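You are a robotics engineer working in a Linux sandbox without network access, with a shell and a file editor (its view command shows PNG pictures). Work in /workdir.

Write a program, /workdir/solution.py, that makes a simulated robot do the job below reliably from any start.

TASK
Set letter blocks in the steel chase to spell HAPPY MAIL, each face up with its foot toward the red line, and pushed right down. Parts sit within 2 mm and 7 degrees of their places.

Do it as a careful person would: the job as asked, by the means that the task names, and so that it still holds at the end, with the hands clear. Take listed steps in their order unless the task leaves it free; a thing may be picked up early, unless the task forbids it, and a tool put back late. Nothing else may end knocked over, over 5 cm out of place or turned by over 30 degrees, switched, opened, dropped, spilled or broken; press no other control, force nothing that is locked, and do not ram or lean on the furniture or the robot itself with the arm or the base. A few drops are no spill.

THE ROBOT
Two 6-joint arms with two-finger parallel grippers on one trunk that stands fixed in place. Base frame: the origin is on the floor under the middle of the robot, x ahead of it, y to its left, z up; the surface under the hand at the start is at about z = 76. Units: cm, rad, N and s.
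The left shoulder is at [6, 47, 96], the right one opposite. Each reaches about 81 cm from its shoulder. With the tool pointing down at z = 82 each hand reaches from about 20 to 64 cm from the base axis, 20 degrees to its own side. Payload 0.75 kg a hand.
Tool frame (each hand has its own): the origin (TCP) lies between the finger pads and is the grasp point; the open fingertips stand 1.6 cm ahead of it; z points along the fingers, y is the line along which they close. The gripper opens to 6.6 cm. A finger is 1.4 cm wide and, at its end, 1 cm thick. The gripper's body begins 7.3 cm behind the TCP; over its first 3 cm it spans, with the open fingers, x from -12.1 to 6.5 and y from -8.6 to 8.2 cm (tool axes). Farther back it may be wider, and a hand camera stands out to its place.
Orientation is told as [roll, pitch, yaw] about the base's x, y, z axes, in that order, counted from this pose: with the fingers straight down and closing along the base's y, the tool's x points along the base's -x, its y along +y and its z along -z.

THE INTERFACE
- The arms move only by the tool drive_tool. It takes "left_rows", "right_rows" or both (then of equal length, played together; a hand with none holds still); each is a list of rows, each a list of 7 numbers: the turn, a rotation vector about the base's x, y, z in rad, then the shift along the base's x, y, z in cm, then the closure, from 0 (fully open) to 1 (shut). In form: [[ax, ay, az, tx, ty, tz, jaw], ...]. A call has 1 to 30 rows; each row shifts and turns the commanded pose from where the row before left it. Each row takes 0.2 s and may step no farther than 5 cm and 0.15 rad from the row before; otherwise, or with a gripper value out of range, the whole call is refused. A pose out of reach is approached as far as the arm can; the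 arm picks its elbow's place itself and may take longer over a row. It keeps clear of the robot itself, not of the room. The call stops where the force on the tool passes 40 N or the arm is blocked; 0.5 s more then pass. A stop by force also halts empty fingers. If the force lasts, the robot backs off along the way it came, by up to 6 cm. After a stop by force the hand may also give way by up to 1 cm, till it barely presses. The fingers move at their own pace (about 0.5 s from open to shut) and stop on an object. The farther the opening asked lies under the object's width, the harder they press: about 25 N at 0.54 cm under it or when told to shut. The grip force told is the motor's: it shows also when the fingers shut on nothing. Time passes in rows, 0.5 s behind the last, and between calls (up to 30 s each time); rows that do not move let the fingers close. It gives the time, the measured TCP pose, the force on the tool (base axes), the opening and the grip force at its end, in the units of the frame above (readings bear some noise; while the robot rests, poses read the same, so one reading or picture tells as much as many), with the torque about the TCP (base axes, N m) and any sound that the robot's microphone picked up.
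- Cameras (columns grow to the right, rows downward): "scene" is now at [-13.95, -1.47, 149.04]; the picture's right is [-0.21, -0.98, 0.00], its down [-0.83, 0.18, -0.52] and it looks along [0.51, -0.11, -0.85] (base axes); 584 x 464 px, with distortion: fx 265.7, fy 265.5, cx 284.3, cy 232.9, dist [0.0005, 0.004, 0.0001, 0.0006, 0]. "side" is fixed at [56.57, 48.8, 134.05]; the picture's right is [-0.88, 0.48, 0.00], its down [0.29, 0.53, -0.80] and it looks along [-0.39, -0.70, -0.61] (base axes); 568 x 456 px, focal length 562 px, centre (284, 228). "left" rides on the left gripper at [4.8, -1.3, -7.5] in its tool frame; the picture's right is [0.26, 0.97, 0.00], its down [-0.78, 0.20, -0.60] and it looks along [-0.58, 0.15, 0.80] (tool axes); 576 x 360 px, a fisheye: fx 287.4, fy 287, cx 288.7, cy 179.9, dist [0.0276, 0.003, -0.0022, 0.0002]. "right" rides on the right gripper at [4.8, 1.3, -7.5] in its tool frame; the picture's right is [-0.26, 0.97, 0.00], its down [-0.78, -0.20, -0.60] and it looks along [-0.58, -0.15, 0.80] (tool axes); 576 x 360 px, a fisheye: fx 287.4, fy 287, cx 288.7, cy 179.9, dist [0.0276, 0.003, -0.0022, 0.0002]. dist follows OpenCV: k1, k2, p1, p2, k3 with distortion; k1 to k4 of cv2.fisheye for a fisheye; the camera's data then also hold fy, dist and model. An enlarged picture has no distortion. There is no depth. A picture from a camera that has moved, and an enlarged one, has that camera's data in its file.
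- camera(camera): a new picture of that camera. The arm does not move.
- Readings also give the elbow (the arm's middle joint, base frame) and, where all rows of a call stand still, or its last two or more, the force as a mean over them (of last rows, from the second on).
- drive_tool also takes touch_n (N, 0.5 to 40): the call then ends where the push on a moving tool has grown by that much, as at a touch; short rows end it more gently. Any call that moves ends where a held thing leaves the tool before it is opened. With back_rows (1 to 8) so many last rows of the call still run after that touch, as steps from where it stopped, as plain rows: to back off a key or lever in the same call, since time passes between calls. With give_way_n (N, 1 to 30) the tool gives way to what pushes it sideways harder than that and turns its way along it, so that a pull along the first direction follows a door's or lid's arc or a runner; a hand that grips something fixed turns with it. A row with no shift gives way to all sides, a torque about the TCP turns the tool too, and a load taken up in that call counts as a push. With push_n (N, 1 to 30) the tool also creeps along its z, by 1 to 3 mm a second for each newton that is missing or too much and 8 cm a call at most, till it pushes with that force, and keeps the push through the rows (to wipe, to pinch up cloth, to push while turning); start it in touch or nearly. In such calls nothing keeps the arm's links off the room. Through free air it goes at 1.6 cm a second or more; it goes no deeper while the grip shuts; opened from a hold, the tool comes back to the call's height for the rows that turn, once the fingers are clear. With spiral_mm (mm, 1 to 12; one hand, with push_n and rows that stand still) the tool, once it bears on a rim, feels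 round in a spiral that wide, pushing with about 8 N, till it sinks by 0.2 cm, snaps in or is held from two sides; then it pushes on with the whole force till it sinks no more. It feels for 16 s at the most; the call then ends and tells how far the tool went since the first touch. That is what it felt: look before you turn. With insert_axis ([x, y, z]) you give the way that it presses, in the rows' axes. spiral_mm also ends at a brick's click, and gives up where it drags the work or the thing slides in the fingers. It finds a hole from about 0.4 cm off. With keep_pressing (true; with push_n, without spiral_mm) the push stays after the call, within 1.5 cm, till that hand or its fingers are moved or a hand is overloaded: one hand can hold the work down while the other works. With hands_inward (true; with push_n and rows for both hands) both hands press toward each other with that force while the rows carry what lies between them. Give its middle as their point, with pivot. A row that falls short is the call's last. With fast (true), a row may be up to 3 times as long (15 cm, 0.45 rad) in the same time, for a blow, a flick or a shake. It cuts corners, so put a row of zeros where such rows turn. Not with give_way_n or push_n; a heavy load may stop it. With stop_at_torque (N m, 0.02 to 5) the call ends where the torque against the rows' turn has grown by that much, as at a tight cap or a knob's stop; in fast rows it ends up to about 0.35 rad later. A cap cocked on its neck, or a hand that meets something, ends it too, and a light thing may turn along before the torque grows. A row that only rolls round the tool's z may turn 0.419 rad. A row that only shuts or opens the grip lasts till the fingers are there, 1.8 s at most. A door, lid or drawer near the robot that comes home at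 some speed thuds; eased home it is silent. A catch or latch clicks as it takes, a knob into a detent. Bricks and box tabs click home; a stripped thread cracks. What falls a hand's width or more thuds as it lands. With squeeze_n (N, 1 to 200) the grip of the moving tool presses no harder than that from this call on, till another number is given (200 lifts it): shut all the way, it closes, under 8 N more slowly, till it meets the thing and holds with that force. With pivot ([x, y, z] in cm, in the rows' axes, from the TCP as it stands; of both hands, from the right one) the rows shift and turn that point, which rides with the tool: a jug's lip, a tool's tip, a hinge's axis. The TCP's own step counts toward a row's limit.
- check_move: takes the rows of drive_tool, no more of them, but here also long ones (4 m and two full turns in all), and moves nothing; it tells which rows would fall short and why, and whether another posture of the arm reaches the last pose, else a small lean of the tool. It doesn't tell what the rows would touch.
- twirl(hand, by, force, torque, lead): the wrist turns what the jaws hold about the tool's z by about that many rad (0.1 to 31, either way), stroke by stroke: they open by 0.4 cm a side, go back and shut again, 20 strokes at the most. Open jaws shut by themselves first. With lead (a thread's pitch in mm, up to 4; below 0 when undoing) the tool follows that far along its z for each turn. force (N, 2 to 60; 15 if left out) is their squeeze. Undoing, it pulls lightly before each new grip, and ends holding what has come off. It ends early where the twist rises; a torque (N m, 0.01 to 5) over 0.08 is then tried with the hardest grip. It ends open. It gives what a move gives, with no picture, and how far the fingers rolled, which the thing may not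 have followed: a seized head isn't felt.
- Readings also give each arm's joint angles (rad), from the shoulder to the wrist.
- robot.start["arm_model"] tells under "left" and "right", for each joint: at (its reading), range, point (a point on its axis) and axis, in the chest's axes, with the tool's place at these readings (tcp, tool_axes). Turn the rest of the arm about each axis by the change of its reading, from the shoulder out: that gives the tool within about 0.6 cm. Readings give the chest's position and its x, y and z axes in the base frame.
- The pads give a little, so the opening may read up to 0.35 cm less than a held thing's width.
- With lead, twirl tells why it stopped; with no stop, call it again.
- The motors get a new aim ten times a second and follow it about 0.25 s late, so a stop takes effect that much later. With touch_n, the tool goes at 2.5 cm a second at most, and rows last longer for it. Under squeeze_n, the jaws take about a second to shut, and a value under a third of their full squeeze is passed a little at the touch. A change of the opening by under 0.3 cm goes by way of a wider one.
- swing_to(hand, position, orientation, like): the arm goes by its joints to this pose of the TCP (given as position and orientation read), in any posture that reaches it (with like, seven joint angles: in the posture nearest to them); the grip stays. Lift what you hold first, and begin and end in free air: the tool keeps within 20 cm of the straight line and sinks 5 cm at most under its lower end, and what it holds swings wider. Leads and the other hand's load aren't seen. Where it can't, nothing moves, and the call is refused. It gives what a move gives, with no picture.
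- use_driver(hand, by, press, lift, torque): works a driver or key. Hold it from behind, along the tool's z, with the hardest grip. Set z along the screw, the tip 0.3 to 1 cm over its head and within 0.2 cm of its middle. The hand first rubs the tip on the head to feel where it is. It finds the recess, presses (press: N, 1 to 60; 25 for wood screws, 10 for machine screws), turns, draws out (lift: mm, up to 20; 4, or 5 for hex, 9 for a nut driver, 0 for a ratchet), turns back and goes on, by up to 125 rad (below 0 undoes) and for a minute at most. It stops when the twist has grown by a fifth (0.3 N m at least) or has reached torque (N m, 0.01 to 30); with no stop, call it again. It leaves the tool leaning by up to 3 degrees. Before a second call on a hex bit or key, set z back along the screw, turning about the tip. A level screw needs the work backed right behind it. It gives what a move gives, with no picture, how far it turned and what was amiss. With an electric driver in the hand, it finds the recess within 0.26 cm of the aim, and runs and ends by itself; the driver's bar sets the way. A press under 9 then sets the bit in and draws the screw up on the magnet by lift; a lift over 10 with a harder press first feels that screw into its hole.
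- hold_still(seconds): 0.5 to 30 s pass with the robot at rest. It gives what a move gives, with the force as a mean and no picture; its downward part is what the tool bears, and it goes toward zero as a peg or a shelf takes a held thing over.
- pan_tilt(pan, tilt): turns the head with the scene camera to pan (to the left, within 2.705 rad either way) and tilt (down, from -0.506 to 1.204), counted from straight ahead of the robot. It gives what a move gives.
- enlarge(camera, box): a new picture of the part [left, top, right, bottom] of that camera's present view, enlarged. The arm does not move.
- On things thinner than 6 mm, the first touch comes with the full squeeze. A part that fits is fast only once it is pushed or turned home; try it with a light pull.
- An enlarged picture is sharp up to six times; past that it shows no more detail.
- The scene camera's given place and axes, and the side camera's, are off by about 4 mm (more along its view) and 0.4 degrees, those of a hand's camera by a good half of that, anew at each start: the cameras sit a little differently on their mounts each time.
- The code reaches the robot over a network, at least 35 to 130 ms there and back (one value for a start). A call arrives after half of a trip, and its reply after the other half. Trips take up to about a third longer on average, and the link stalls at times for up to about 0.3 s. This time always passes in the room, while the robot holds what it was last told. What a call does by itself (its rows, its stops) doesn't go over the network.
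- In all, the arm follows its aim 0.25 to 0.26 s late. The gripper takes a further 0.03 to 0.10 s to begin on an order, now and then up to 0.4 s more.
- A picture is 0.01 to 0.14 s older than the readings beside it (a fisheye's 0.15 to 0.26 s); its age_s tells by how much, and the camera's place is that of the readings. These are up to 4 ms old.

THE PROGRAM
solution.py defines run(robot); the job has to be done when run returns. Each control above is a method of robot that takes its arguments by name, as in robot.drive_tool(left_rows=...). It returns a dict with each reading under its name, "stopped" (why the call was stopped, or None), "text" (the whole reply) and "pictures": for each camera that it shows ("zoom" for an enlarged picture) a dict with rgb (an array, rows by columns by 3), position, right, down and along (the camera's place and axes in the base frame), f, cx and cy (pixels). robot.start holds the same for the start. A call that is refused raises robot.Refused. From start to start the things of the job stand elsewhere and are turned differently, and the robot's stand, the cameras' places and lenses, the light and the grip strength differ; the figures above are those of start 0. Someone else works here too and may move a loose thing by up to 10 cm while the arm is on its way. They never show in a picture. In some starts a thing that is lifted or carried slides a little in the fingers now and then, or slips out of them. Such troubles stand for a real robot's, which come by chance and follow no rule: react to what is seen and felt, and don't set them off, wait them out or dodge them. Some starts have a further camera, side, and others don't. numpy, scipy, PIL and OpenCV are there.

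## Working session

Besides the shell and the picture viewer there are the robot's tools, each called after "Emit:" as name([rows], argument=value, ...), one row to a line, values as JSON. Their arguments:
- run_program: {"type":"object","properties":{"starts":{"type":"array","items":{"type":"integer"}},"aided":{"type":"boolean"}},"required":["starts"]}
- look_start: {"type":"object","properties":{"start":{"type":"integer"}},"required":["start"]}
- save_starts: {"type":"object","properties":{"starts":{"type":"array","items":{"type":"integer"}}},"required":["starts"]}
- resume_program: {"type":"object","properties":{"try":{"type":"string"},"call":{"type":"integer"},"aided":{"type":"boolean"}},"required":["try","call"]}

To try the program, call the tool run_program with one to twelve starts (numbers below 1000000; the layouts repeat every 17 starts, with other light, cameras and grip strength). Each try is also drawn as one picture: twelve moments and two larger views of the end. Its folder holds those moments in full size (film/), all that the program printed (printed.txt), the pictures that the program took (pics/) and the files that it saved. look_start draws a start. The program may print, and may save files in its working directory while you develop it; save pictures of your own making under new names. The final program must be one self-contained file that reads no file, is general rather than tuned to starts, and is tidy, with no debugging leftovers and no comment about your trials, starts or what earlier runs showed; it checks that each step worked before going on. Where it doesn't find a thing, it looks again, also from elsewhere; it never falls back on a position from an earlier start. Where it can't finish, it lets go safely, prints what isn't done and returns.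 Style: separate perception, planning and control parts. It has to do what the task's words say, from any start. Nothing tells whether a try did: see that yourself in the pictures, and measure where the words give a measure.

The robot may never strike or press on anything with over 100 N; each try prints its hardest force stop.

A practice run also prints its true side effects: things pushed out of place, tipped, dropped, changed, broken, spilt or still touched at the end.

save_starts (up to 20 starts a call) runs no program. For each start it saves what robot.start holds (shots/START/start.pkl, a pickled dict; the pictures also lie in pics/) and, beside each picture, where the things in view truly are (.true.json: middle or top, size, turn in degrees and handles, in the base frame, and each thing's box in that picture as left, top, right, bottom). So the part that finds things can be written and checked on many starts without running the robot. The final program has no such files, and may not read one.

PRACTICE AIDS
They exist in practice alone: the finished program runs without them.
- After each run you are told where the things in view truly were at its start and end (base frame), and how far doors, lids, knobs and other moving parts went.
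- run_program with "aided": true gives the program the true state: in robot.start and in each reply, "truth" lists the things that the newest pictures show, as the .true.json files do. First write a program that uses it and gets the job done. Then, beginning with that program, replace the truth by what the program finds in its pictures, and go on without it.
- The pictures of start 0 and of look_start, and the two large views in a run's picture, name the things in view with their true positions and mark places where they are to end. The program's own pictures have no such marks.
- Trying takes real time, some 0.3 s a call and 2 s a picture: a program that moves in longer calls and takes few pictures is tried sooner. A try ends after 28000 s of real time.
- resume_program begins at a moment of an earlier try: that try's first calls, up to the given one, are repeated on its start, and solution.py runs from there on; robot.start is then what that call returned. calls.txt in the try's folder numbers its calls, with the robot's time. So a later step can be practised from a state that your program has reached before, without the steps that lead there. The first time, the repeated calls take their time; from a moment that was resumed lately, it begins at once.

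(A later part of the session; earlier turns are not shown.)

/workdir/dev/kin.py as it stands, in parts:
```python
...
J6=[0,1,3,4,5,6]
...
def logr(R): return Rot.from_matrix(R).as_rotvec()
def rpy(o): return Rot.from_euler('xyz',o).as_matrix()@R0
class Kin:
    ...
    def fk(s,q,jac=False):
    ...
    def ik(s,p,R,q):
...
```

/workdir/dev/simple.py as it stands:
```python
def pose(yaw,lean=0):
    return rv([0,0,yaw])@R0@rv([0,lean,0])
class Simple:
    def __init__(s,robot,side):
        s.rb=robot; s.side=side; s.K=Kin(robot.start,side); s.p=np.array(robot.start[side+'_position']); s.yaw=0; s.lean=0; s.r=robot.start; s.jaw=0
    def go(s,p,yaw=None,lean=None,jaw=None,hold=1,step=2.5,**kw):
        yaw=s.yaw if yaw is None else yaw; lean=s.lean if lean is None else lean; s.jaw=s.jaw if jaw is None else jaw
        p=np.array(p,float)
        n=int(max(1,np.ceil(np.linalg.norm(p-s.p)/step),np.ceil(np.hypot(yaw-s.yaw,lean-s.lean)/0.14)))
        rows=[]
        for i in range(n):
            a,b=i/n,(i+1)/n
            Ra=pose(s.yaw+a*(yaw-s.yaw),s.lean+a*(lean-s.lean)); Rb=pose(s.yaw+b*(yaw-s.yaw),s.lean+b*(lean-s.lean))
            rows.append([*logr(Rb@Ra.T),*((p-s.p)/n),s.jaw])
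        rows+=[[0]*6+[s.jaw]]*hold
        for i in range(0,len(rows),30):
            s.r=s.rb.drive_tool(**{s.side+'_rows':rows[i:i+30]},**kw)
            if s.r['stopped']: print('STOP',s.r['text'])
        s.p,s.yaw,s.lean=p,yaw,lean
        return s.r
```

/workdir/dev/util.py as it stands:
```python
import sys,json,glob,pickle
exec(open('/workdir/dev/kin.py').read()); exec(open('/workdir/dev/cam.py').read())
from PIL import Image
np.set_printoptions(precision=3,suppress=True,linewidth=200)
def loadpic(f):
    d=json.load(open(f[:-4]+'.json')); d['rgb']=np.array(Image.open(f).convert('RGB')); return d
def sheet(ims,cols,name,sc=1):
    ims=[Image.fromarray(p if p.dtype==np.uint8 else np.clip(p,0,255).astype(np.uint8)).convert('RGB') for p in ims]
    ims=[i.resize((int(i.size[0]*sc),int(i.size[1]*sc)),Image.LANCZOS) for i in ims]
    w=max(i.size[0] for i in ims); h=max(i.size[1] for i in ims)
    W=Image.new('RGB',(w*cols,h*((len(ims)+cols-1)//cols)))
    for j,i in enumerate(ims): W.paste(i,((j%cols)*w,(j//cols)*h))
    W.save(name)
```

View /workdir/pics/a.png

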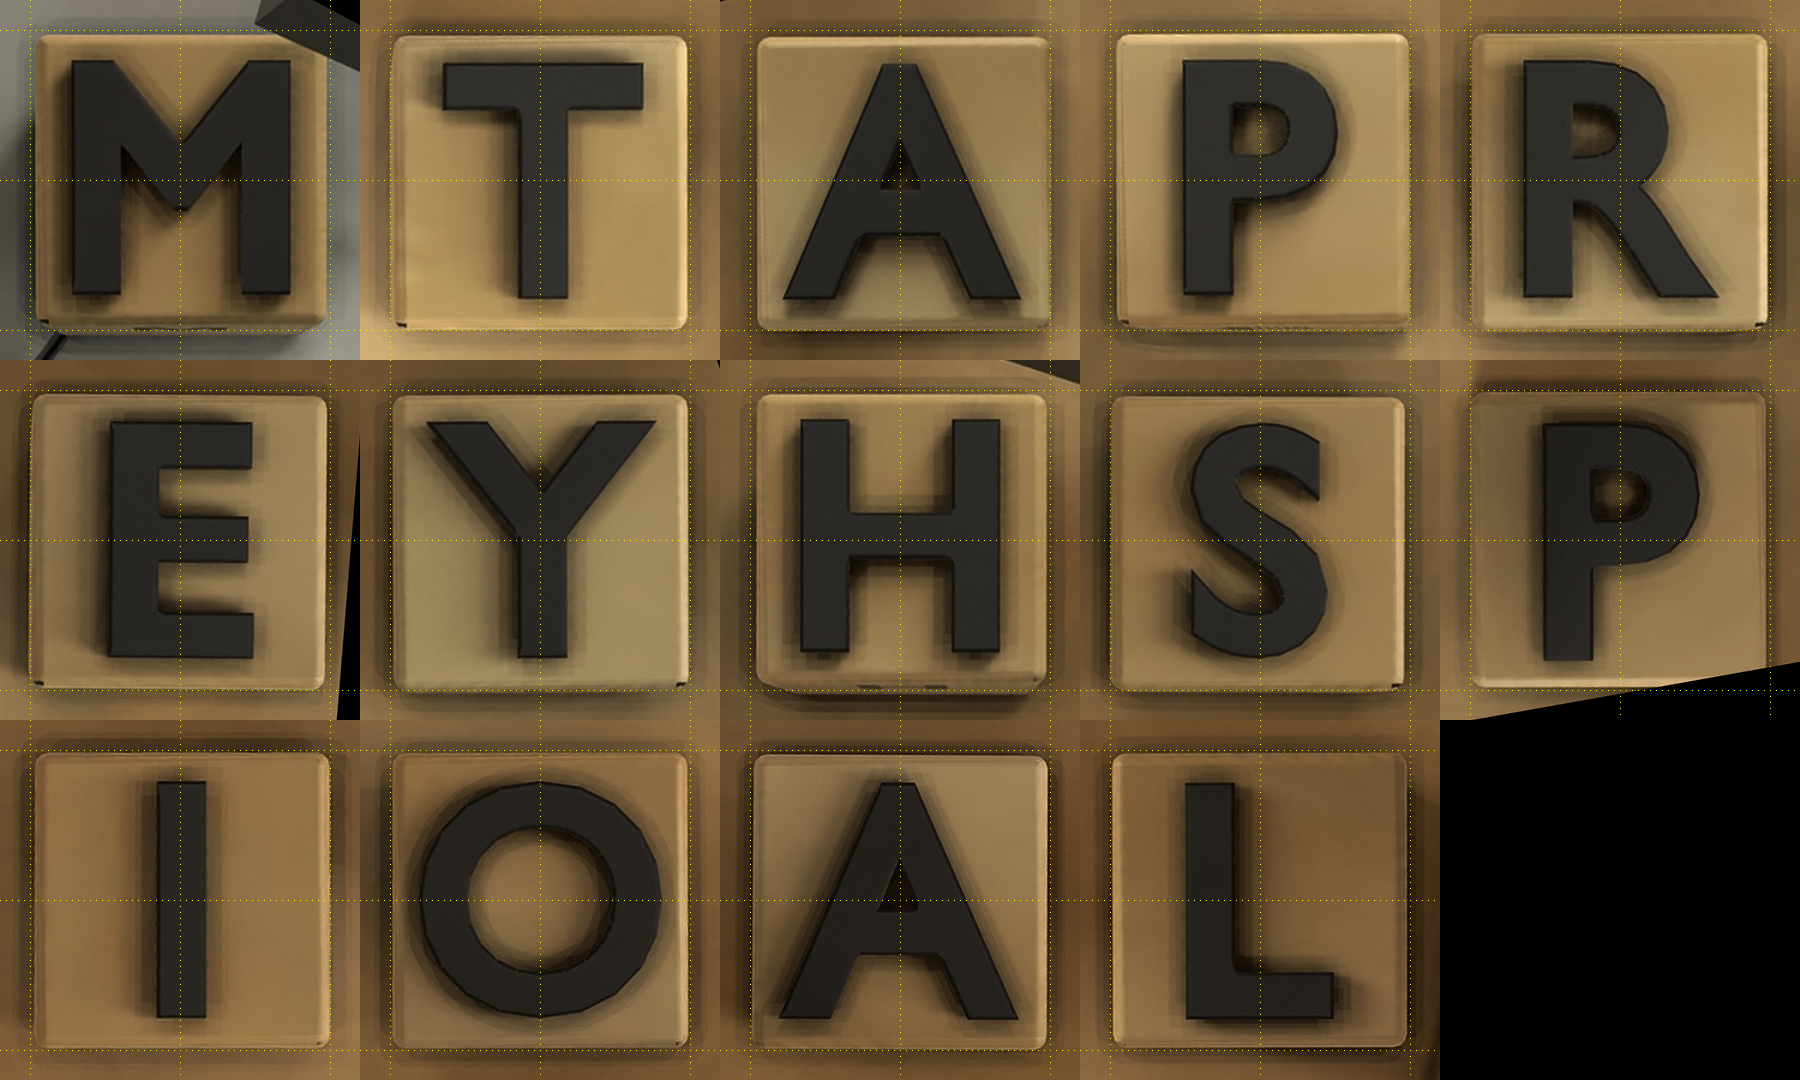

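View /workdir/pics/b.png

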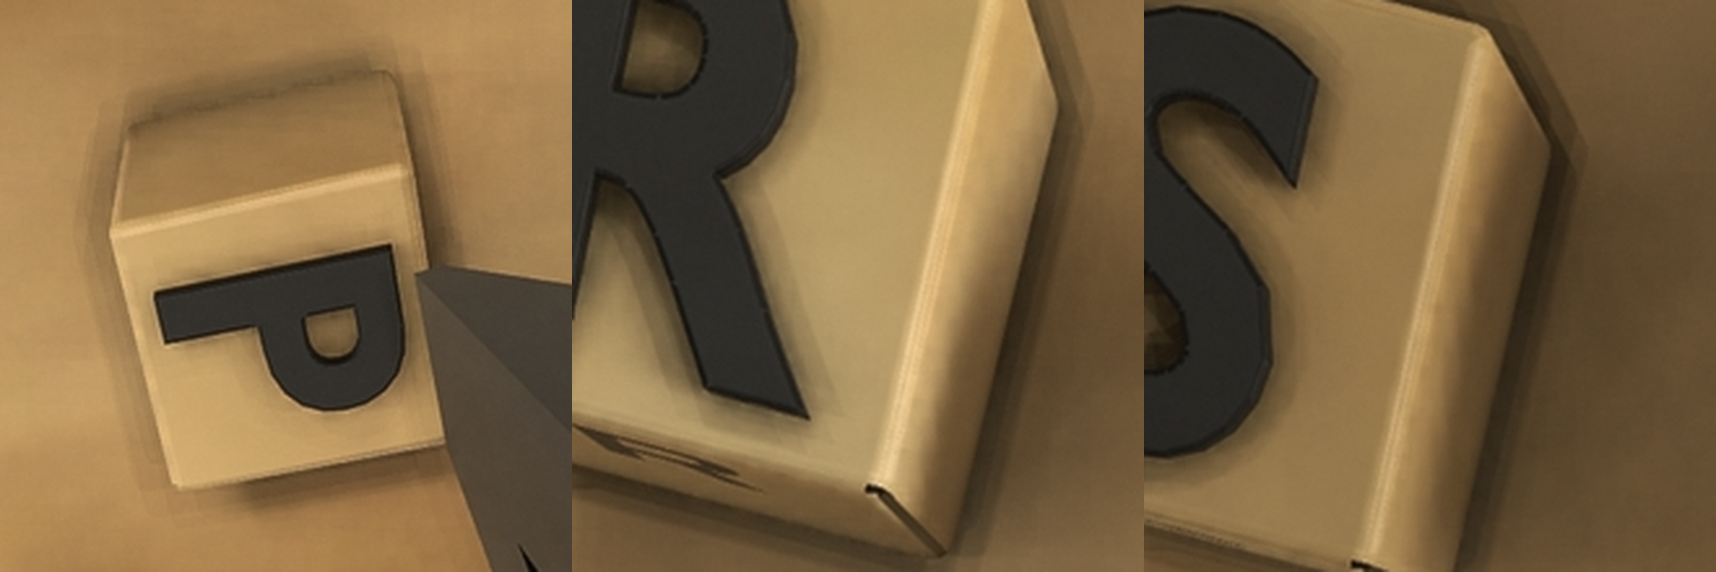

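```bash
cd /workdir; cat dev/kin.py dev/cam.py dev/simple.py > solution.py; cat >> solution.py <<'E'
def run(robot):
    log=[]
    A={k:Simple(robot,k) for k in('left','right')}
    A['left'].go([32,45,104]); A['right'].go([32,-45,104])
    r=robot.pan_tilt(pan=0,tilt=0.98)
    pics=[robot.camera(camera='scene')['pictures']['scene']]
    for side in('right','left'):
        a=A[side]; sg=1 if side=='right' else -1
        a.go([32,-25*sg,100])
        for p,yaw,lean in (([30,-30,88],0,0),([30,-18,88],1.57,0),([30,-5,88],1.57,0),([44,-5,88],1.57,0),([44,-5,88],3.14,0),([44,-5,88],0,0),([44,-5,88],-1.57,0),([44,3,88],1.57,-0.35)):
            a.go([p[0],p[1]*sg,p[2]],yaw*sg,lean)
            R=pose(a.yaw,a.lean); q0=a.K.ik(a.p,R,np.array(a.r[side+'_joint angles'])[J6])
            cur=[a.p.copy(),R]
            def jm(q,n,tag,hold=1):
                P,Q=a.K.fk(q); d=P-cur[0]; w=logr(Q@cur[1].T); cur[:]=P,Q
                r=robot.drive_tool(**{side+'_rows':[[*(w/n),*(d/n),0]]*n+[[0]*7]*hold})
                log.append((side,tag,p,yaw,q,{k:v for k,v in r.items() if k not in('pictures','truth')}))
            S=np.array([1,1,-1,1,-1,1])*0.035
            jm(q0-S,3,'-');jm(q0+S,4,'+');jm(q0+S,1,'+h',8);jm(q0-S,4,'-');jm(q0-S,1,'-h',8)
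            S=np.array([1,1,1,-1,-1,-1])*0.035
            jm(q0+S,4,'+2');jm(q0-S,4,'-2');jm(q0,3,'0')
        a.go(a.p+[0,0,8]); a.go([32,-45*sg,104],0,0)
    pickle.dump((log,{k:v for k,v in robot.start.items() if k!='pictures'},pics),open('log.pkl','wb'))
E
```

```text
(no output)
```

Emit:
run_program(starts=[5,22,39], aided=true)

```text
start 5: the program ran to its end; ended at 309 s after 154 calls; force stops 0; side effects: none; picture: runs/006_start5/film.png
truly, at the start (base frame, cm): letter h block middle [48.1, 3.6, 77.6], turned -10.0 degrees; letter a block middle [43.7, -6.9, 77.6], turned 175.0 degrees; letter p block middle [43.4, 9.5, 77.6], turned -2.0 degrees; letter p block middle [49.1, -6.8, 77.6], turned 100.0 degrees; letter y block middle [43.5, 4.0, 77.6], turned -100.0 degrees; letter m block middle [42.4, -13.7, 77.6], turned 54.0 degrees; letter a block middle [47.5, 22.5, 77.6], turned -117.0 degrees; letter i block middle [48.6, 14.9, 77.6], turned -89.0 degrees; letter l block middle [43.1, 20.0, 77.6], turned -81.0 degrees; steel chase middle [34.2, 1.0, 76.7], turned -90.0 degrees; letter e block middle [43.6, -1.2, 77.6], turned -77.0 degrees; letter r block middle [49.0, -1.5, 77.6], turned -99.0 degrees; type tray middle [46.2, 4.0, 76.5], turned -89.0 degrees; letter t block middle [49.2, -12.0, 77.6], turned -79.0 degrees; letter s block middle [48.8, 9.4, 77.6], turned -99.0 degrees; letter o block middle [43.2, 14.8, 77.6], turned -94.0 degrees
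truly, at the end (base frame, cm): letter h block middle [48.1, 3.6, 77.6], turned -10.0 degrees; letter a block middle [43.7, -6.9, 77.6], turned 175.0 degrees; letter p block middle [43.4, 9.5, 77.6], turned -2.0 degrees; letter p block middle [49.1, -6.8, 77.6], turned 100.0 degrees; letter y block middle [43.5, 4.0, 77.6], turned -100.0 degrees; letter m block middle [42.4, -13.7, 77.6], turned 54.0 degrees; letter a block middle [47.5, 22.5, 77.6], turned -117.0 degrees; letter i block middle [48.6, 14.9, 77.6], turned -89.0 degrees; letter l block middle [43.1, 20.0, 77.6], turned -81.0 degrees; letter o block middle [43.2, 14.8, 77.6], turned -94.0 degrees; patterned paper strip middle [64.9, -35.2, 76.1]; black card strip middle [62.3, -27.5, 76.0]

start 22: the program ran to its end; ended at 306 s after 154 calls; force stops 0; side effects: none; picture: runs/006_start22/film.png
truly, at the start (base frame, cm): letter h block middle [48.1, 3.6, 77.6], turned -10.0 degrees; letter a block middle [43.7, -6.9, 77.6], turned 175.0 degrees; letter p block middle [43.4, 9.6, 77.6], turned -2.0 degrees; letter p block middle [49.1, -6.8, 77.6], turned 100.0 degrees; letter y block middle [43.5, 4.0, 77.6], turned -100.0 degrees; letter m block middle [42.4, -13.6, 77.6], turned 54.0 degrees; letter a block middle [47.5, 22.5, 77.6], turned -117.0 degrees; letter i block middle [48.6, 14.9, 77.6], turned -89.0 degrees; letter l block middle [43.1, 20.1, 77.6], turned -81.0 degrees; steel chase middle [34.2, 1.0, 76.7], turned -90.0 degrees; letter e block middle [43.6, -1.2, 77.6], turned -77.0 degrees; letter o block middle [43.2, 14.8, 77.6], turned -94.0 degrees; letter r block middle [49.0, -1.4, 77.6], turned -99.0 degrees; letter t block middle [49.2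, -12.0, 77.6], turned -79.0 degrees; type tray middle [46.2, 4.0, 76.5], turned -89.0 degrees; letter s block middle [48.8, 9.4, 77.6], turned -99.0 degrees
truly, at the end (base frame, cm): letter h block middle [48.1, 3.6, 77.6], turned -10.0 degrees; letter a block middle [43.7, -6.9, 77.6], turned 175.0 degrees; letter p block middle [43.4, 9.6, 77.6], turned -2.0 degrees; letter p block middle [49.1, -6.8, 77.6], turned 100.0 degrees; letter y block middle [43.5, 4.0, 77.6], turned -100.0 degrees; letter m block middle [42.4, -13.6, 77.6], turned 54.0 degrees; letter a block middle [47.5, 22.5, 77.6], turned -117.0 degrees; letter i block middle [48.6, 14.9, 77.6], turned -89.0 degrees; letter l block middle [43.1, 20.1, 77.6], turned -81.0 degrees; letter o block middle [43.2, 14.8, 77.6], turned -94.0 degrees; patterned paper strip middle [64.9, -35.2, 76.1]

start 39: the program ran to its end; ended at 301 s after 154 calls; force stops 0; side effects: none; picture: runs/006_start39/film.png
truly, at the start (base frame, cm): letter h block middle [48.1, 3.6, 77.6], turned -10.0 degrees; letter a block middle [43.7, -6.9, 77.6], turned 175.0 degrees; letter p block middle [43.4, 9.6, 77.6], turned -2.0 degrees; letter p block middle [49.1, -6.8, 77.6], turned 100.0 degrees; letter y block middle [43.5, 4.0, 77.6], turned -100.0 degrees; letter m block middle [42.4, -13.6, 77.6], turned 54.0 degrees; letter a block middle [47.5, 22.5, 77.6], turned -117.0 degrees; letter i block middle [48.6, 14.9, 77.6], turned -89.0 degrees; letter l block middle [43.1, 20.1, 77.6], turned -81.0 degrees; steel chase middle [34.2, 1.0, 76.7], turned -90.0 degrees; letter e block middle [43.6, -1.2, 77.6], turned -77.0 degrees; letter r block middle [49.0, -1.4, 77.6], turned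 -99.0 degrees; type tray middle [46.2, 4.0, 76.5], turned -89.0 degrees; letter t block middle [49.2, -12.0, 77.6], turned -79.0 degrees; letter s block middle [48.8, 9.4, 77.6], turned -99.0 degrees; letter o block middle [43.2, 14.8, 77.6], turned -94.0 degrees
truly, at the end (base frame, cm): letter h block middle [48.1, 3.6, 77.6], turned -10.0 degrees; letter a block middle [43.7, -6.9, 77.6], turned 175.0 degrees; letter p block middle [43.4, 9.6, 77.6], turned -2.0 degrees; letter p block middle [49.1, -6.8, 77.6], turned 100.0 degrees; letter y block middle [43.5, 4.0, 77.6], turned -100.0 degrees; letter m block middle [42.4, -13.6, 77.6], turned 54.0 degrees; letter a block middle [47.5, 22.5, 77.6], turned -117.0 degrees; letter i block middle [48.6, 14.9, 77.6], turned -89.0 degrees; letter l block middle [43.1, 20.1, 77.6], turned -81.0 degrees; letter o block middle [43.2, 14.8, 77.6], turned -94.0 degrees; patterned paper strip middle [64.9, -35.2, 76.1]
```

```bash
cd /workdir; cat > dev/an2.py <<'E'
exec(open('/workdir/dev/util.py').read())
f=lambda v:' '.join('%6.1f'%x for x in v)
for d in sys.argv[1:]:
    log,s,_=pickle.load(open(d+'/log.pkl','rb')); print(d)
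    K={k:Kin(s,k) for k in('left','right')}
    for i in range(0,len(log),8):
        g=log[i:i+8]; side=g[0][0]
        e=[]
        for l in g:
            r=l[5]; qm=np.array(r[side+'_joint angles'])[J6]; qp=K[side].ik(np.array(r[side+'_position']),rpy(r[side+'_orientation']),qm)
            e.append((l[4]-(qm+qp)/2)*1e3)
        S1=np.array([1,1,-1,1,-1,1]);S2=np.array([1,1,1,-1,-1,-1])
        print(side[0],g[0][2][:2],'%5.2f'%g[0][3],'d',f(((e[1]-e[3])/2*S1+(e[5]-e[6])/2*S2)/2),'| dh',f((e[2]-e[4])/2*S1),'| b',f((e[1]+e[3]+e[5]+e[6])/4))
E
python3 dev/an2.py runs/006*
```

```text
runs/006_start22
r [30, -30]  0.00 d    2.1   14.4    6.5    2.5    3.9    0.3 | dh    0.6   10.3    7.0    2.2    1.2   -0.3 | b    7.6   17.7   -1.2   -6.8  -26.2   12.6
r [30, -18]  1.57 d    1.3   16.4    6.2    4.1    3.8   -2.4 | dh   -0.4   13.2    4.9    4.7    5.5   -4.0 | b    8.6    0.6    4.6  -12.1  -36.1   19.5
r [30, -5]  1.57 d    1.7   20.0    2.9    1.9    3.3    1.5 | dh    0.3   15.3    3.3    1.8    7.3    1.9 | b    5.9   -8.5    1.7  -10.4  -26.8   13.4
r [44, -5]  1.57 d    2.5   23.8   -3.6    3.6    2.0    3.5 | dh    1.6   18.5    2.5    3.5    6.9    3.7 | b    4.2  -19.0    6.3   -8.4  -28.8    9.7
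r [44, -5]  3.14 d    2.5   22.3   -2.9    3.5    5.4    1.6 | dh    2.3   16.2   -2.4    3.7   11.8    0.6 | b   -3.3  -28.7   22.5    6.7  -40.5    0.2
r [44, -5]  0.00 d    2.2   23.7    3.5    2.7    2.5    1.1 | dh    2.0   19.9    5.7    3.3    4.5    2.1 | b    1.2   -0.7  -27.1   -2.8    3.0    4.2
r [44, -5] -1.57 d    1.2   22.8    5.5    0.8    1.6    4.1 | dh    0.7   20.9    7.8    3.1    3.1    2.5 | b   -5.4   -8.0  -14.8   11.0   -8.0   -0.9
r [44, 3]  1.57 d    3.1   20.8    6.0    1.6    5.0    2.5 | dh    2.7   19.3    3.6   -0.1    0.7    3.6 | b    1.1  -20.6    3.3   -6.5  -27.5    1.4
l [30, -30]  0.00 d    0.8   14.3    5.3    4.1    4.5    0.7 | dh    1.1   11.4    4.1    7.1    5.2   -1.0 | b   -1.5    4.3   -4.3    3.7  -12.3   -1.9
l [30, -18]  1.57 d    2.0   17.1    5.6    0.6    2.1    2.7 | dh    3.1   15.3    6.3    0.5    2.9    1.2 | b    7.5   -4.3   -6.9  -11.0   -8.8   16.8
l [30, -5]  1.57 d    3.4   20.9    5.9    1.9    1.3    1.5 | dh    3.4   18.6    8.8    1.1    0.4    2.7 | b    2.7  -10.5  -12.2   -7.5   -1.1    9.0
l [44, -5]  1.57 d    2.4   23.0    1.7    2.9    1.6    3.5 | dh    2.4   19.6    4.6    4.2    1.4    6.2 | b    3.1  -17.3  -10.2   -7.4   -7.3    6.5
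l [44, -5]  3.14 d    2.4   23.9   -4.5    2.2   -0.9    1.9 | dh    1.9   18.0    1.4    2.0    0.6    2.2 | b    0.6  -34.0   19.6   -4.2  -32.9    2.6
l [44, -5]  0.00 d    2.1   25.5    6.6    2.3   -0.1    5.1 | dh    2.0   25.1   13.1    2.7   -3.5    4.8 | b   -2.0  -12.6  -20.0    4.6    4.8    3.6
l [44, -5] -1.57 d    2.1   20.7    3.0    3.1    4.6    1.7 | dh    0.4   19.0    3.0    3.6    2.4   -0.2 | b   -4.4  -30.8   11.3    6.9  -24.3   -1.2
l [44, 3]  1.57 d    1.1   24.5   -0.7    1.3   -1.7    1.9 | dh    1.1   22.3    7.6    0.7   -4.5   -0.4 | b    0.7  -20.9  -12.8   -6.2   -1.7    5.6
runs/006_start39
r [30, -30]  0.00 d    0.9   12.2    2.8    4.0    6.2   -0.7 | dh   -0.3    7.9    2.7    4.9    4.7   -1.7 | b    0.1   18.4    6.9   -3.3  -37.6    4.5
r [30, -18]  1.57 d    3.8   16.7    3.6    1.5    4.4    1.3 | dh    3.0   13.2    3.1    0.1    6.0    2.4 | b    8.8    0.4   13.2  -10.4  -40.9   17.2
r [30, -5]  1.57 d    1.7   19.6    4.0    2.5    2.6    1.2 | dh    0.7   16.7    3.4    4.2    3.4    0.4 | b    6.4  -12.8   17.2  -10.6  -36.5   13.3
r [44, -5]  1.57 d    1.3   25.2    3.0    2.4    2.4    3.0 | dh    1.1   24.0   10.2    3.7    2.9    3.3 | b    1.6  -24.2   21.7   -6.2  -39.7    5.7
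r [44, -5]  3.14 d    1.5   24.0    6.2    2.5   -0.0    4.6 | dh    2.8   24.3   13.7    2.2   -1.4    4.1 | b   -0.9  -30.4   41.7    2.3  -52.7    1.9
r [44, -5]  0.00 d    1.4   21.3    1.6    3.3    5.0   -0.5 | dh    0.8   16.5   -1.4    3.4    8.5   -1.9 | b   -0.1   -5.9  -11.0   -0.9   -5.8    6.4
r [44, -5] -1.57 d    2.2   22.1    0.8    2.9    1.9    1.1 | dh    0.9   19.9    5.6    2.3    3.5    1.9 | b   -6.5  -20.4   18.0   10.9  -30.1   -3.6
r [44, 3]  1.57 d    2.3   27.0   -7.8    3.8   -1.8   -1.4 | dh    1.9   18.1   -1.9    4.6    4.3    1.0 | b    1.5  -45.1   53.4   -3.3  -50.5   -7.3
l [30, -30]  0.00 d    1.4   13.0    5.9    3.3    5.7    3.2 | dh    1.0   10.4    4.8    2.2    3.2    3.0 | b    2.2    5.3   -1.2   -0.6  -18.4    4.7
l [30, -18]  1.57 d    1.2   17.7    3.4    2.1    4.0    1.8 | dh   -1.5   13.8    4.8    2.0    1.3    1.3 | b    6.2   -7.1   -3.1  -10.2  -18.4   13.7
l [30, -5]  1.57 d    2.3   21.3    8.8    2.2    1.5    6.2 | dh    2.8   20.9    9.6    4.0    1.4    5.5 | b    5.0  -15.4    0.3   -9.6  -16.3   11.4
l [44, -5]  1.57 d    1.8   20.5   -1.4    3.4    4.3    5.1 | dh    2.8   16.2   -6.3    3.4    9.4    5.7 | b    0.6  -20.9    3.2   -5.2  -17.0    2.4
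l [44, -5]  3.14 d    2.5   21.6   -2.3    3.1    5.3    2.8 | dh    1.2   17.8   -2.0    2.2    7.4    4.2 | b    0.8  -38.8   30.9   -0.5  -39.5    2.1
l [44, -5]  0.00 d    2.1   24.5    2.6    4.0    1.5    3.2 | dh    1.2   25.5   12.0    4.2    0.9    3.7 | b    2.3  -19.4   -2.8   -0.4   -8.4    4.6
l [44, -5] -1.57 d    2.2   24.2   -0.6    2.1    0.7    5.0 | dh    2.9   20.1    2.0    3.1    5.0    6.3 | b   -0.5  -25.9    5.8    5.7  -14.7   -0.7
l [44, 3]  1.57 d    1.3   21.2    0.8    3.4    4.5   -0.8 | dh   -0.6   20.2   -2.2    7.1    5.2   -3.4 | b    2.3  -22.9   -3.4   -5.3  -15.9    2.4
runs/006_start5
r [30, -30]  0.00 d    0.9   13.6    8.1    4.3    5.5   -0.4 | dh    0.7   12.4    6.3    5.8    2.6   -3.9 | b   -2.0   23.9   -1.4   -3.8  -30.8    4.2
r [30, -18]  1.57 d    2.4   16.2    8.2    1.8    2.7    4.8 | dh    2.9   13.9    8.4    0.3    0.5    5.3 | b    6.2    1.8   15.1  -14.3  -42.5   17.6
r [30, -5]  1.57 d    1.9   20.2    3.0    2.9    5.3    1.5 | dh    1.7   18.7    3.8    3.4    8.0    2.0 | b    4.3  -13.2   12.0  -10.1  -33.0   11.9
r [44, -5]  1.57 d    0.7   23.3    7.2    0.6    3.5    1.7 | dh    0.5   22.7    9.8    2.7    3.9    1.5 | b    2.6  -27.3   33.7  -10.6  -43.4    7.2
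r [44, -5]  3.14 d    1.4   21.7   -0.5    2.2    6.8    1.0 | dh    0.8   17.0   -1.0    3.0    7.5   -1.5 | b   -1.8  -36.9   48.1    2.6  -57.5    1.7
r [44, -5]  0.00 d    0.9   21.2    4.0    2.8    3.0    2.6 | dh    0.7   18.5    5.0    2.8    2.9    2.8 | b   -1.8  -11.1    2.5   -1.6  -17.6    5.7
r [44, -5] -1.57 d    1.4   19.2   -3.8    2.8    4.6    2.1 | dh    1.7   13.7   -3.3    4.5    8.2    2.4 | b   -5.2  -26.0   26.0   12.8  -37.7   -2.2
r [44, 3]  1.57 d    2.0   28.6    2.0    2.5   -0.8   -0.0 | dh    2.4   25.1   14.3    2.5    0.8    0.7 | b   -0.0  -30.7   30.3   -6.0  -38.8   -2.7
l [30, -30]  0.00 d    2.0   15.4    7.7    1.8    1.6    1.5 | dh    1.3   12.5   10.0    2.2   -1.5    2.0 | b    4.9    7.0   -1.8   -3.7  -18.6    7.9
l [30, -18]  1.57 d    3.7   18.1    1.3    3.0    1.3    1.9 | dh    4.3   13.9    4.2    1.6    5.2    2.8 | b    5.4   -5.8   -1.4   -9.2  -19.1   13.5
l [30, -5]  1.57 d    1.8   21.0   10.2    1.9    2.7    4.9 | dh    3.0   19.1   10.9    3.2   -2.5    5.5 | b    3.8  -13.1   -4.0  -10.0  -14.1   10.3
l [44, -5]  1.57 d    1.8   21.3    9.4    2.0    5.1    2.6 | dh    1.0   20.0    5.3    5.8    2.7    4.3 | b    2.2  -17.6   -3.0   -7.8  -15.0    4.5
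l [44, -5]  3.14 d    2.2   25.7   -0.9    3.7    1.7    3.2 | dh    1.2   21.4    5.4    6.0    4.3    4.7 | b   -0.1  -32.0   22.8   -1.5  -36.5    0.7
l [44, -5]  0.00 d    2.7   22.4    8.9    3.3    2.3    3.4 | dh    1.1   24.5   11.5    3.5    0.1    4.8 | b   -3.8  -12.6  -17.6    1.1    0.0    0.1
l [44, -5] -1.57 d    2.1   23.2   11.2    3.3    3.2    2.7 | dh    1.1   24.3   13.0    3.7   -1.6    4.8 | b   -4.8  -14.3  -14.1    8.0   -9.7   -3.5
l [44, 3]  1.57 d    2.1   21.7   -4.1    2.7    6.6    0.3 | dh    2.0   16.2   -9.9    3.8   13.5   -0.7 | b    0.1  -22.2   -3.8   -6.1  -10.9    0.9
```

```bash
cd /workdir; cat > dev/an3.py <<'E'
exec(open('/workdir/dev/util.py').read())
f=lambda v:' '.join('%6.1f'%x for x in v)
log,s,_=pickle.load(open(sys.argv[1]+'/log.pkl','rb'))
K={k:Kin(s,k) for k in('left','right')}
for i in [int(a) for a in sys.argv[2:]]:
    for l in log[i*8:i*8+8]:
        side=l[0]; r=l[5]; qm=np.array(r[side+'_joint angles'])[J6]; qp=K[side].ik(np.array(r[side+'_position']),rpy(r[side+'_orientation']),qm)
        P,Q=K[side].fk(l[4])
        print('%3s'%l[1],'%6.1f'%r['time_s'],f((l[4]-qm)*1e3),'|',f((qp-qm)*1e3),'| dp',f((P-r[side+'_position'])*10),'| F',f(r[side+'_force']),qm[2], r['text'][:0] if 'short' not in r['text'] else 'SHORT')
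    print()
E
python3 dev/an3.py runs/006_start5 0 3 4 6 7 11 15
```

```text
  -   14.7   -5.3    6.2   13.9   -8.4  -33.0   -3.7 |   -0.1    0.7   -0.6   -0.9    0.0   -1.5 | dp    2.0   -1.8   -5.2 | F    7.0    5.1   -3.3 2.255 
  +   16.4   -5.3   39.2   -9.1    2.6  -37.0   -4.7 |    0.5    0.2    0.4    0.3   -2.1    0.6 | dp    7.0    3.3   -9.4 | F   -6.5   -6.0    0.9 2.208 
 +h   18.8   -5.3   37.2   -5.1    2.6  -35.0   -6.7 |    0.8   -0.9    1.0    1.2    1.9   -1.6 | dp    6.5    2.6  -10.0 | F   -5.3   -5.7    0.7 2.204 
  -   20.4   -7.3   11.2    8.9  -10.4  -30.0    1.3 |    0.3    0.4   -0.8   -1.4    0.1   -0.9 | dp    3.2   -2.1   -5.5 | F    7.3    7.0   -3.4 2.26 
 -h   22.8   -7.3   13.2    6.9  -10.4  -32.0    1.3 |   -0.2    0.5   -0.2   -1.4   -2.6   -1.3 | dp    3.7   -1.6   -5.4 | F    6.3    5.5   -2.9 2.262 
 +2   24.5    2.7   36.2    3.9   -6.4  -37.0    7.3 |   -1.2    0.9   -0.4    0.1   -0.4   -0.4 | dp    1.8    1.6  -11.2 | F   -0.3   -0.8    3.7 2.265 
 -2   26.1    1.7    9.2   -9.1   -1.4  -21.0   12.3 |   -0.1   -0.6    1.3    0.2   -0.9   -0.6 | dp    5.9    4.1   -0.2 | F   -0.9   -0.9   -7.4 2.208 
  0   27.5    8.7   36.2    6.9   -6.4  -33.0   14.3 |    0.5    0.9    0.9    0.5    0.8    1.1 | dp    0.8    2.1  -11.8 | F    1.3    1.3    4.3 2.227 

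  -   64.7    1.4  -33.7   33.4   -9.5  -37.7    2.4 |    0.6   -0.8    1.5   -1.3   -1.9    0.2 | dp    2.5    0.8    8.6 | F    3.7    4.3   -1.3 0.796 
  +   66.3    3.4   -5.7   31.4   -7.5  -53.7    9.4 |   -1.0    0.1    1.6    0.3   -1.6   -1.6 | dp    2.0    3.8   -5.5 | F   -8.7  -10.4    0.4 0.728 
 +h   68.7    3.4   -7.7   31.4   -7.5  -51.7    9.4 |   -0.1   -1.2    0.6   -1.2   -0.6    0.4 | dp    1.9    3.4   -5.4 | F   -6.2   -6.5    0.5 0.728 
  -   70.3    2.4  -54.7   52.4  -12.5  -42.7    6.4 |   -0.4   -1.3    1.7    1.1   -1.8    0.2 | dp    1.4   -0.3   14.6 | F   15.2   16.2   -1.2 0.777 
 -h   72.8    2.4  -52.7   51.4  -12.5  -44.7    6.4 |   -0.1   -0.3    1.5   -0.2   -2.1    0.5 | dp    1.6    0.1   14.2 | F   14.0   14.0   -2.2 0.778 
 +2   74.4    3.4   -2.7   31.4   -9.5  -41.7    4.4 |    1.4   -0.9    2.4   -0.4   -1.9   -0.4 | dp    1.2    0.4   -7.6 | F    3.3    3.2    5.1 0.798 
 -2   76.0    1.4  -45.7   21.4  -12.5  -37.7    8.4 |    0.5    2.6   -1.9   -0.5    0.5    1.6 | dp    5.3    2.7   20.3 | F   -0.3    0.2   -5.1 0.738 
  0   77.5    4.4  -10.7   19.4  -14.5  -35.7   -0.6 |   -0.3   -0.5    2.1    0.4   -0.3   -0.3 | dp    2.9    2.7    0.5 | F    2.2    1.6    0.1 0.775 

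  -   82.3   -5.5  -57.5   70.1    1.5  -62.6   -1.5 |    0.4   -2.5    3.3    0.4   -4.0   -0.7 | dp    2.7   -1.6   10.6 | F    6.4    7.5   -0.7 0.761 
  +   84.0   -0.5  -22.5   58.1    6.5  -70.6   -3.5 |   -0.1   -1.1    0.2   -0.2   -0.4   -0.7 | dp    1.1    3.0   -4.8 | F   -7.8   -9.1    0.7 0.703 
 +h   86.4   -0.5  -22.5   59.1    6.5  -69.6   -3.5 |   -0.1   -1.0    1.5    1.1   -1.3   -0.7 | dp    1.1    2.6   -4.7 | F   -5.8   -7.6    1.5 0.702 
  -   88.1   -2.5  -57.5   56.1   -0.5  -53.6   -0.5 |   -0.8   -0.7    0.6    0.5   -1.8   -0.7 | dp    2.3    0.7   14.9 | F   13.4   13.4   -2.3 0.775 
 -h   90.5   -2.5  -55.5   56.1   -0.5  -53.6   -0.5 |   -0.8    1.0   -0.4   -0.9    0.9   -0.8 | dp    2.3    1.1   14.4 | F   12.5   11.7   -2.5 0.775 
 +2   92.1   -0.5   -8.5   40.1    1.5  -58.6    1.5 |   -0.0   -0.4    1.4   -0.3   -1.1   -0.0 | dp    1.8    2.3   -7.1 | F   -3.5   -4.7    2.7 0.791 
 -2   93.7   -4.5  -60.5   40.1    3.5  -49.6    8.5 |   -0.3   -0.8    1.7    1.0   -1.6   -0.4 | dp    5.0    2.4   22.4 | F   -2.0   -2.3   -5.8 0.721 
  0   95.1   -4.5  -25.5   66.1    2.5  -69.6   -6.5 |   -0.0    1.3   -1.8   -0.9   -0.8   -0.1 | dp    1.9   -0.7   -5.1 | F   -5.7   -6.1   -0.1 0.73 

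  -  119.6   -7.8  -38.9   26.6    7.6  -25.9   -5.9 |    0.4   -0.7    1.7    0.7   -0.6    0.1 | dp    3.8   -0.6   13.6 | F   11.4   11.2   -0.8 0.805 
  +  121.2   -3.8  -10.9   28.6   16.6  -44.9   -0.9 |   -0.0   -0.4    0.1    0.0   -1.3   -1.8 | dp    1.2    3.2   -2.3 | F  -13.1  -16.4   -1.0 0.733 
 +h  123.6   -3.8  -11.9   31.6   16.6  -43.9   -0.9 |    0.3   -1.8    3.3    0.6   -2.2   -1.4 | dp    1.2    2.7   -2.5 | F  -11.0  -14.6   -0.2 0.73 
  -  125.3   -7.8  -39.9   25.6    7.6  -25.9   -4.9 |   -0.4    0.3   -0.6    0.7    1.5    0.5 | dp    3.7   -0.1   14.3 | F   12.8   14.6   -1.6 0.806 
 -h  127.7   -7.8  -38.9   23.6    7.6  -25.9   -4.9 |   -0.7   -1.0    0.4    0.7    0.8    0.1 | dp    3.8    0.3   13.9 | F   11.2   12.5   -2.6 0.808 
 +2  129.3   -3.8   -3.9   19.6   12.6  -41.9   -2.9 |    0.2   -1.9    2.3    0.1   -2.8    1.1 | dp    2.2    3.0   -4.3 | F  -10.1  -12.8    1.0 0.812 
 -2  130.9   -5.8  -50.9   31.6   14.6  -39.9   -0.9 |   -0.4   -0.8    1.2    0.1   -0.8   -1.1 | dp    3.2    3.1   19.4 | F   -3.3   -0.9   -6.3 0.73 
  0  132.4   -2.8  -15.9   26.6    9.6  -34.9   -4.9 |   -0.4    1.5   -1.7    1.1    2.0   -0.8 | dp    1.3    2.0    1.3 | F    7.2    8.0    2.5 0.77 

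  -  139.2    0.9  -45.1   43.8  -13.1  -39.8   -7.2 |    0.5   -0.0   -0.8   -0.3    1.8   -0.4 | dp    3.4   -0.3   13.6 | F   12.3   14.1    0.1 0.714 
  +  140.9    3.9   -6.1   15.8   -6.1  -41.8   -0.2 |    0.4   -1.8    2.6   -2.2   -1.5    0.8 | dp    2.7    4.5   -0.0 | F  -13.0  -17.4   -0.5 0.672 
 +h  143.3    3.9   -6.1   19.8   -6.1  -41.8   -0.2 |    0.4   -0.7    4.1   -1.0   -1.5    0.7 | dp    2.6    4.0   -0.3 | F  -11.1  -14.5    0.0 0.668 
  -  144.9   -1.1  -57.1   45.8  -11.1  -38.8   -2.2 |    0.4   -2.4    4.4    0.2   -4.7   -1.5 | dp    4.1   -0.7   20.4 | F   11.2   12.7   -1.7 0.712 
 -h  147.3   -1.1  -55.1   45.8  -11.1  -38.8   -2.2 |    0.2    1.5   -1.2   -0.8    1.1   -0.5 | dp    4.0   -0.5   19.9 | F   10.0   11.3   -3.2 0.712 
 +2  149.0    0.9    0.9   20.8   -6.1  -34.8   -3.2 |    1.3   -0.0   -0.5   -0.4    0.2    1.4 | dp    2.5    0.2   -6.6 | F    2.7    2.0    3.9 0.737 
 -2  150.7   -3.1  -62.1   41.8   -2.1  -41.8   -5.2 |   -1.1    1.3   -0.7    0.1    1.6   -0.7 | dp    4.5    1.3   26.8 | F   -4.0   -1.9   -5.8 0.646 
  0  152.1    3.9  -29.1   43.8   -8.1  -43.8   -7.2 |   -0.5   -1.6    2.5    1.3   -2.7   -2.4 | dp    0.6    1.2    4.3 | F    8.6   10.1    3.2 0.679 

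  -  214.9    2.6  -30.4   21.2  -12.6  -19.5    0.1 |   -0.1    0.5    0.6    0.6    0.6   -0.1 | dp    2.0   -0.4   11.0 | F    9.2   -9.9   -0.2 0.808 
  +  216.5    3.6    3.6   -4.8   -2.6  -23.5    9.1 |    0.2    1.2   -0.3   -1.3   -0.5   -1.3 | dp    2.2   -5.2    0.1 | F  -12.5   14.6    0.5 0.764 
 +h  218.9    3.6    1.6   -1.8   -2.6  -21.5    9.1 |    0.6   -1.2    2.9   -1.5   -1.1   -0.9 | dp    2.0   -4.7   -0.1 | F  -10.3   12.5    0.5 0.761 
  -  220.5    1.6  -40.4   10.2  -12.6  -16.5    1.1 |    0.6   -0.5    1.1    1.5   -0.8    0.4 | dp    4.6   -1.5   19.3 | F   14.9  -15.4   -2.5 0.819 
 -h  223.0    1.6  -38.4    9.2  -12.6  -16.5    1.1 |    0.4   -1.1    3.8    1.5   -1.8    0.2 | dp    4.8   -1.9   18.9 | F   12.1  -13.6   -2.0 0.82 
 +2  224.6    4.6    4.6    2.2   -5.6  -16.5    3.1 |   -0.2    0.2   -1.9    1.3    1.1    0.4 | dp    0.4   -2.4   -3.7 | F    1.3   -1.7    3.1 0.827 
 -2  226.2   -0.4  -38.4  -17.8   -9.6   -5.5    5.1 |    0.2   -1.4    4.3    0.3   -3.5    1.3 | dp    6.9   -3.8   27.5 | F   -2.2    1.3   -6.1 0.777 
  0  227.7    2.6   -3.4   12.2   -5.6  -23.5    0.1 |   -0.8    0.3    1.0    1.6   -0.0    0.2 | dp    1.3   -2.1   -1.3 | F   -3.2    3.3    1.7 0.782 

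  -  289.5   -2.9  -39.6   17.5   -9.3  -13.8   -4.5 |    1.1   -0.7    1.2    0.9   -0.8    0.6 | dp    4.9    1.4   18.5 | F   12.3  -13.1   -0.6 0.74 
  +  291.1    1.1  -12.6   19.5   -1.3  -32.8   -2.5 |   -0.2   -0.5    2.3    0.8   -0.6   -0.9 | dp    2.4   -2.6    3.2 | F  -12.3   15.3   -0.2 0.668 
 +h  293.6    1.1  -12.6   20.5   -2.3  -32.8   -2.5 |    0.1    1.1   -0.6   -0.6    0.1    0.1 | dp    2.2   -2.1    2.9 | F  -11.1   13.2    1.1 0.667 
  -  295.2   -2.9  -47.6    5.5   -9.3   -6.8   -1.5 |    0.5   -1.2    4.6    0.6   -3.6   -0.3 | dp    6.1   -0.6   27.9 | F   16.4  -17.4   -2.8 0.752 
 -h  297.6   -2.9  -46.6    3.5   -9.3   -8.8   -1.5 |    0.3   -2.3    5.1    0.6   -5.8   -0.6 | dp    6.2   -0.9   27.4 | F   13.9  -15.1   -2.0 0.754 
 +2  299.2    3.1   11.4  -17.5   -8.3   -3.8    2.5 |   -0.3   -0.3    3.0   -0.7   -2.5   -0.4 | dp    1.8   -3.2   -0.5 | F    3.7   -2.1    3.6 0.775 
 -2  300.9   -0.9  -40.6  -17.5   -4.3   -3.8    4.5 |   -0.3    0.3    0.3    1.7   -0.4    0.1 | dp    5.8   -3.8   31.7 | F   -0.7    0.2   -6.5 0.705 
  0  302.3    3.1   -5.6   -8.5   -8.3  -10.8   -2.5 |    0.1    0.5   -1.0   -0.5    0.0   -0.5 | dp    2.5   -3.2    6.6 | F    7.8   -7.5    2.8 0.731 
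```

```bash
cd /workdir; cat > dev/an4.py <<'E'
exec(open('/workdir/dev/util.py').read())
np.set_printoptions(precision=2,suppress=True,linewidth=200)
for run in sys.argv[1:]:
    log,s=pickle.load(open(run+'/log.pkl','rb'))
    K=Kin(s,'right'); QC=[];QM=[];T=[];F=[]
    for tag,p,R,r in log[1:]:
        qm=np.array(r['right_joint angles'])[J6]; QC.append(K.ik(p,R,qm)); QM.append(qm); T.append(tag); F.append(np.r_[r['right_force'],r['right_moment']])
    QC=np.array(QC);QM=np.array(QM); d=np.array([3,21,7,3,4,3])*1e-3
    S=[np.zeros(6)]
    for i in range(1,len(QC)): S.append(np.clip(S[-1]+QC[i]-QC[i-1],-d,d))
    S=np.array(S)/d; k=np.array([t!='hold' for t in T]); k[:15]=False
    X=np.c_[(QC-QC[0])*10,S,np.ones(len(S))][k]; E=(QC-QM)[k]*1e3
    B=np.linalg.lstsq(X,E,rcond=None)[0]
    print(run,'rows: e_j; cols: slope per 100mrad of q1..6 | slack 1..6 | const'); print(B.T); print('res',(E-X@B).std(0))
E
python3 dev/an4.py runs/004_start0 runs/004_start1
```

```text
runs/004_start0 rows: e_j; cols: slope per 100mrad of q1..6 | slack 1..6 | const
[[  0.54   1.42  -3.57   1.03   1.55   0.3    2.42  -0.76   0.89  -0.47  -0.4    0.45   9.56]
 [ -0.16   1.06   1.68  -0.85   1.04   0.58  -0.12  20.56  -0.22  -0.08   0.38   0.18  -8.58]
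 [ -3.91  -1.61  -1.74  -3.23   1.38   0.18   0.32  -1.57   7.39   1.18  -0.41   0.14   2.11]
 [  4.01   0.19   3.11   2.06   0.27  -2.49  -0.23   0.13  -0.86   3.13   0.29  -0.11 -23.13]
 [ -0.39   2.3    0.96   2.74  -1.43   2.63   0.     0.37   0.04  -1.42   4.26  -0.23 -16.47]
 [ -7.39   0.49  -6.39   0.3    1.42   4.65   0.33   0.02   1.54  -0.61  -1.33   2.92  19.99]]
res [1.64 2.46 3.18 2.03 2.41 2.64]
runs/004_start1 rows: e_j; cols: slope per 100mrad of q1..6 | slack 1..6 | const
[[  2.64  -0.18  -2.81   0.05  -0.57   0.25   2.2   -0.21   0.5   -0.34   0.18   0.56   8.96]
 [ -1.04  -3.45   4.87   1.75   2.71   4.69   0.12  19.09  -0.23  -0.01   0.2    0.02  -9.62]
 [  5.14  -1.63  -8.61  -3.43  -5.87  -4.74  -0.76  -0.84   6.27   0.61   0.07   0.3    5.51]
 [  0.75   4.36   0.85   1.91   3.15  -4.17  -0.12  -0.32  -0.72   2.91  -0.26   0.56 -21.41]
 [ -2.23   0.39   3.16   1.66   4.89   3.56   0.32   0.5    0.68  -0.87   2.57  -0.18 -25.37]
 [ -1.34  -4.13  -2.65  -0.08  -2.14   2.84  -0.2   -0.29   0.55  -1.06   0.32   4.17  18.78]]
res [1.83 3.5  4.21 1.89 3.41 3.43]
```

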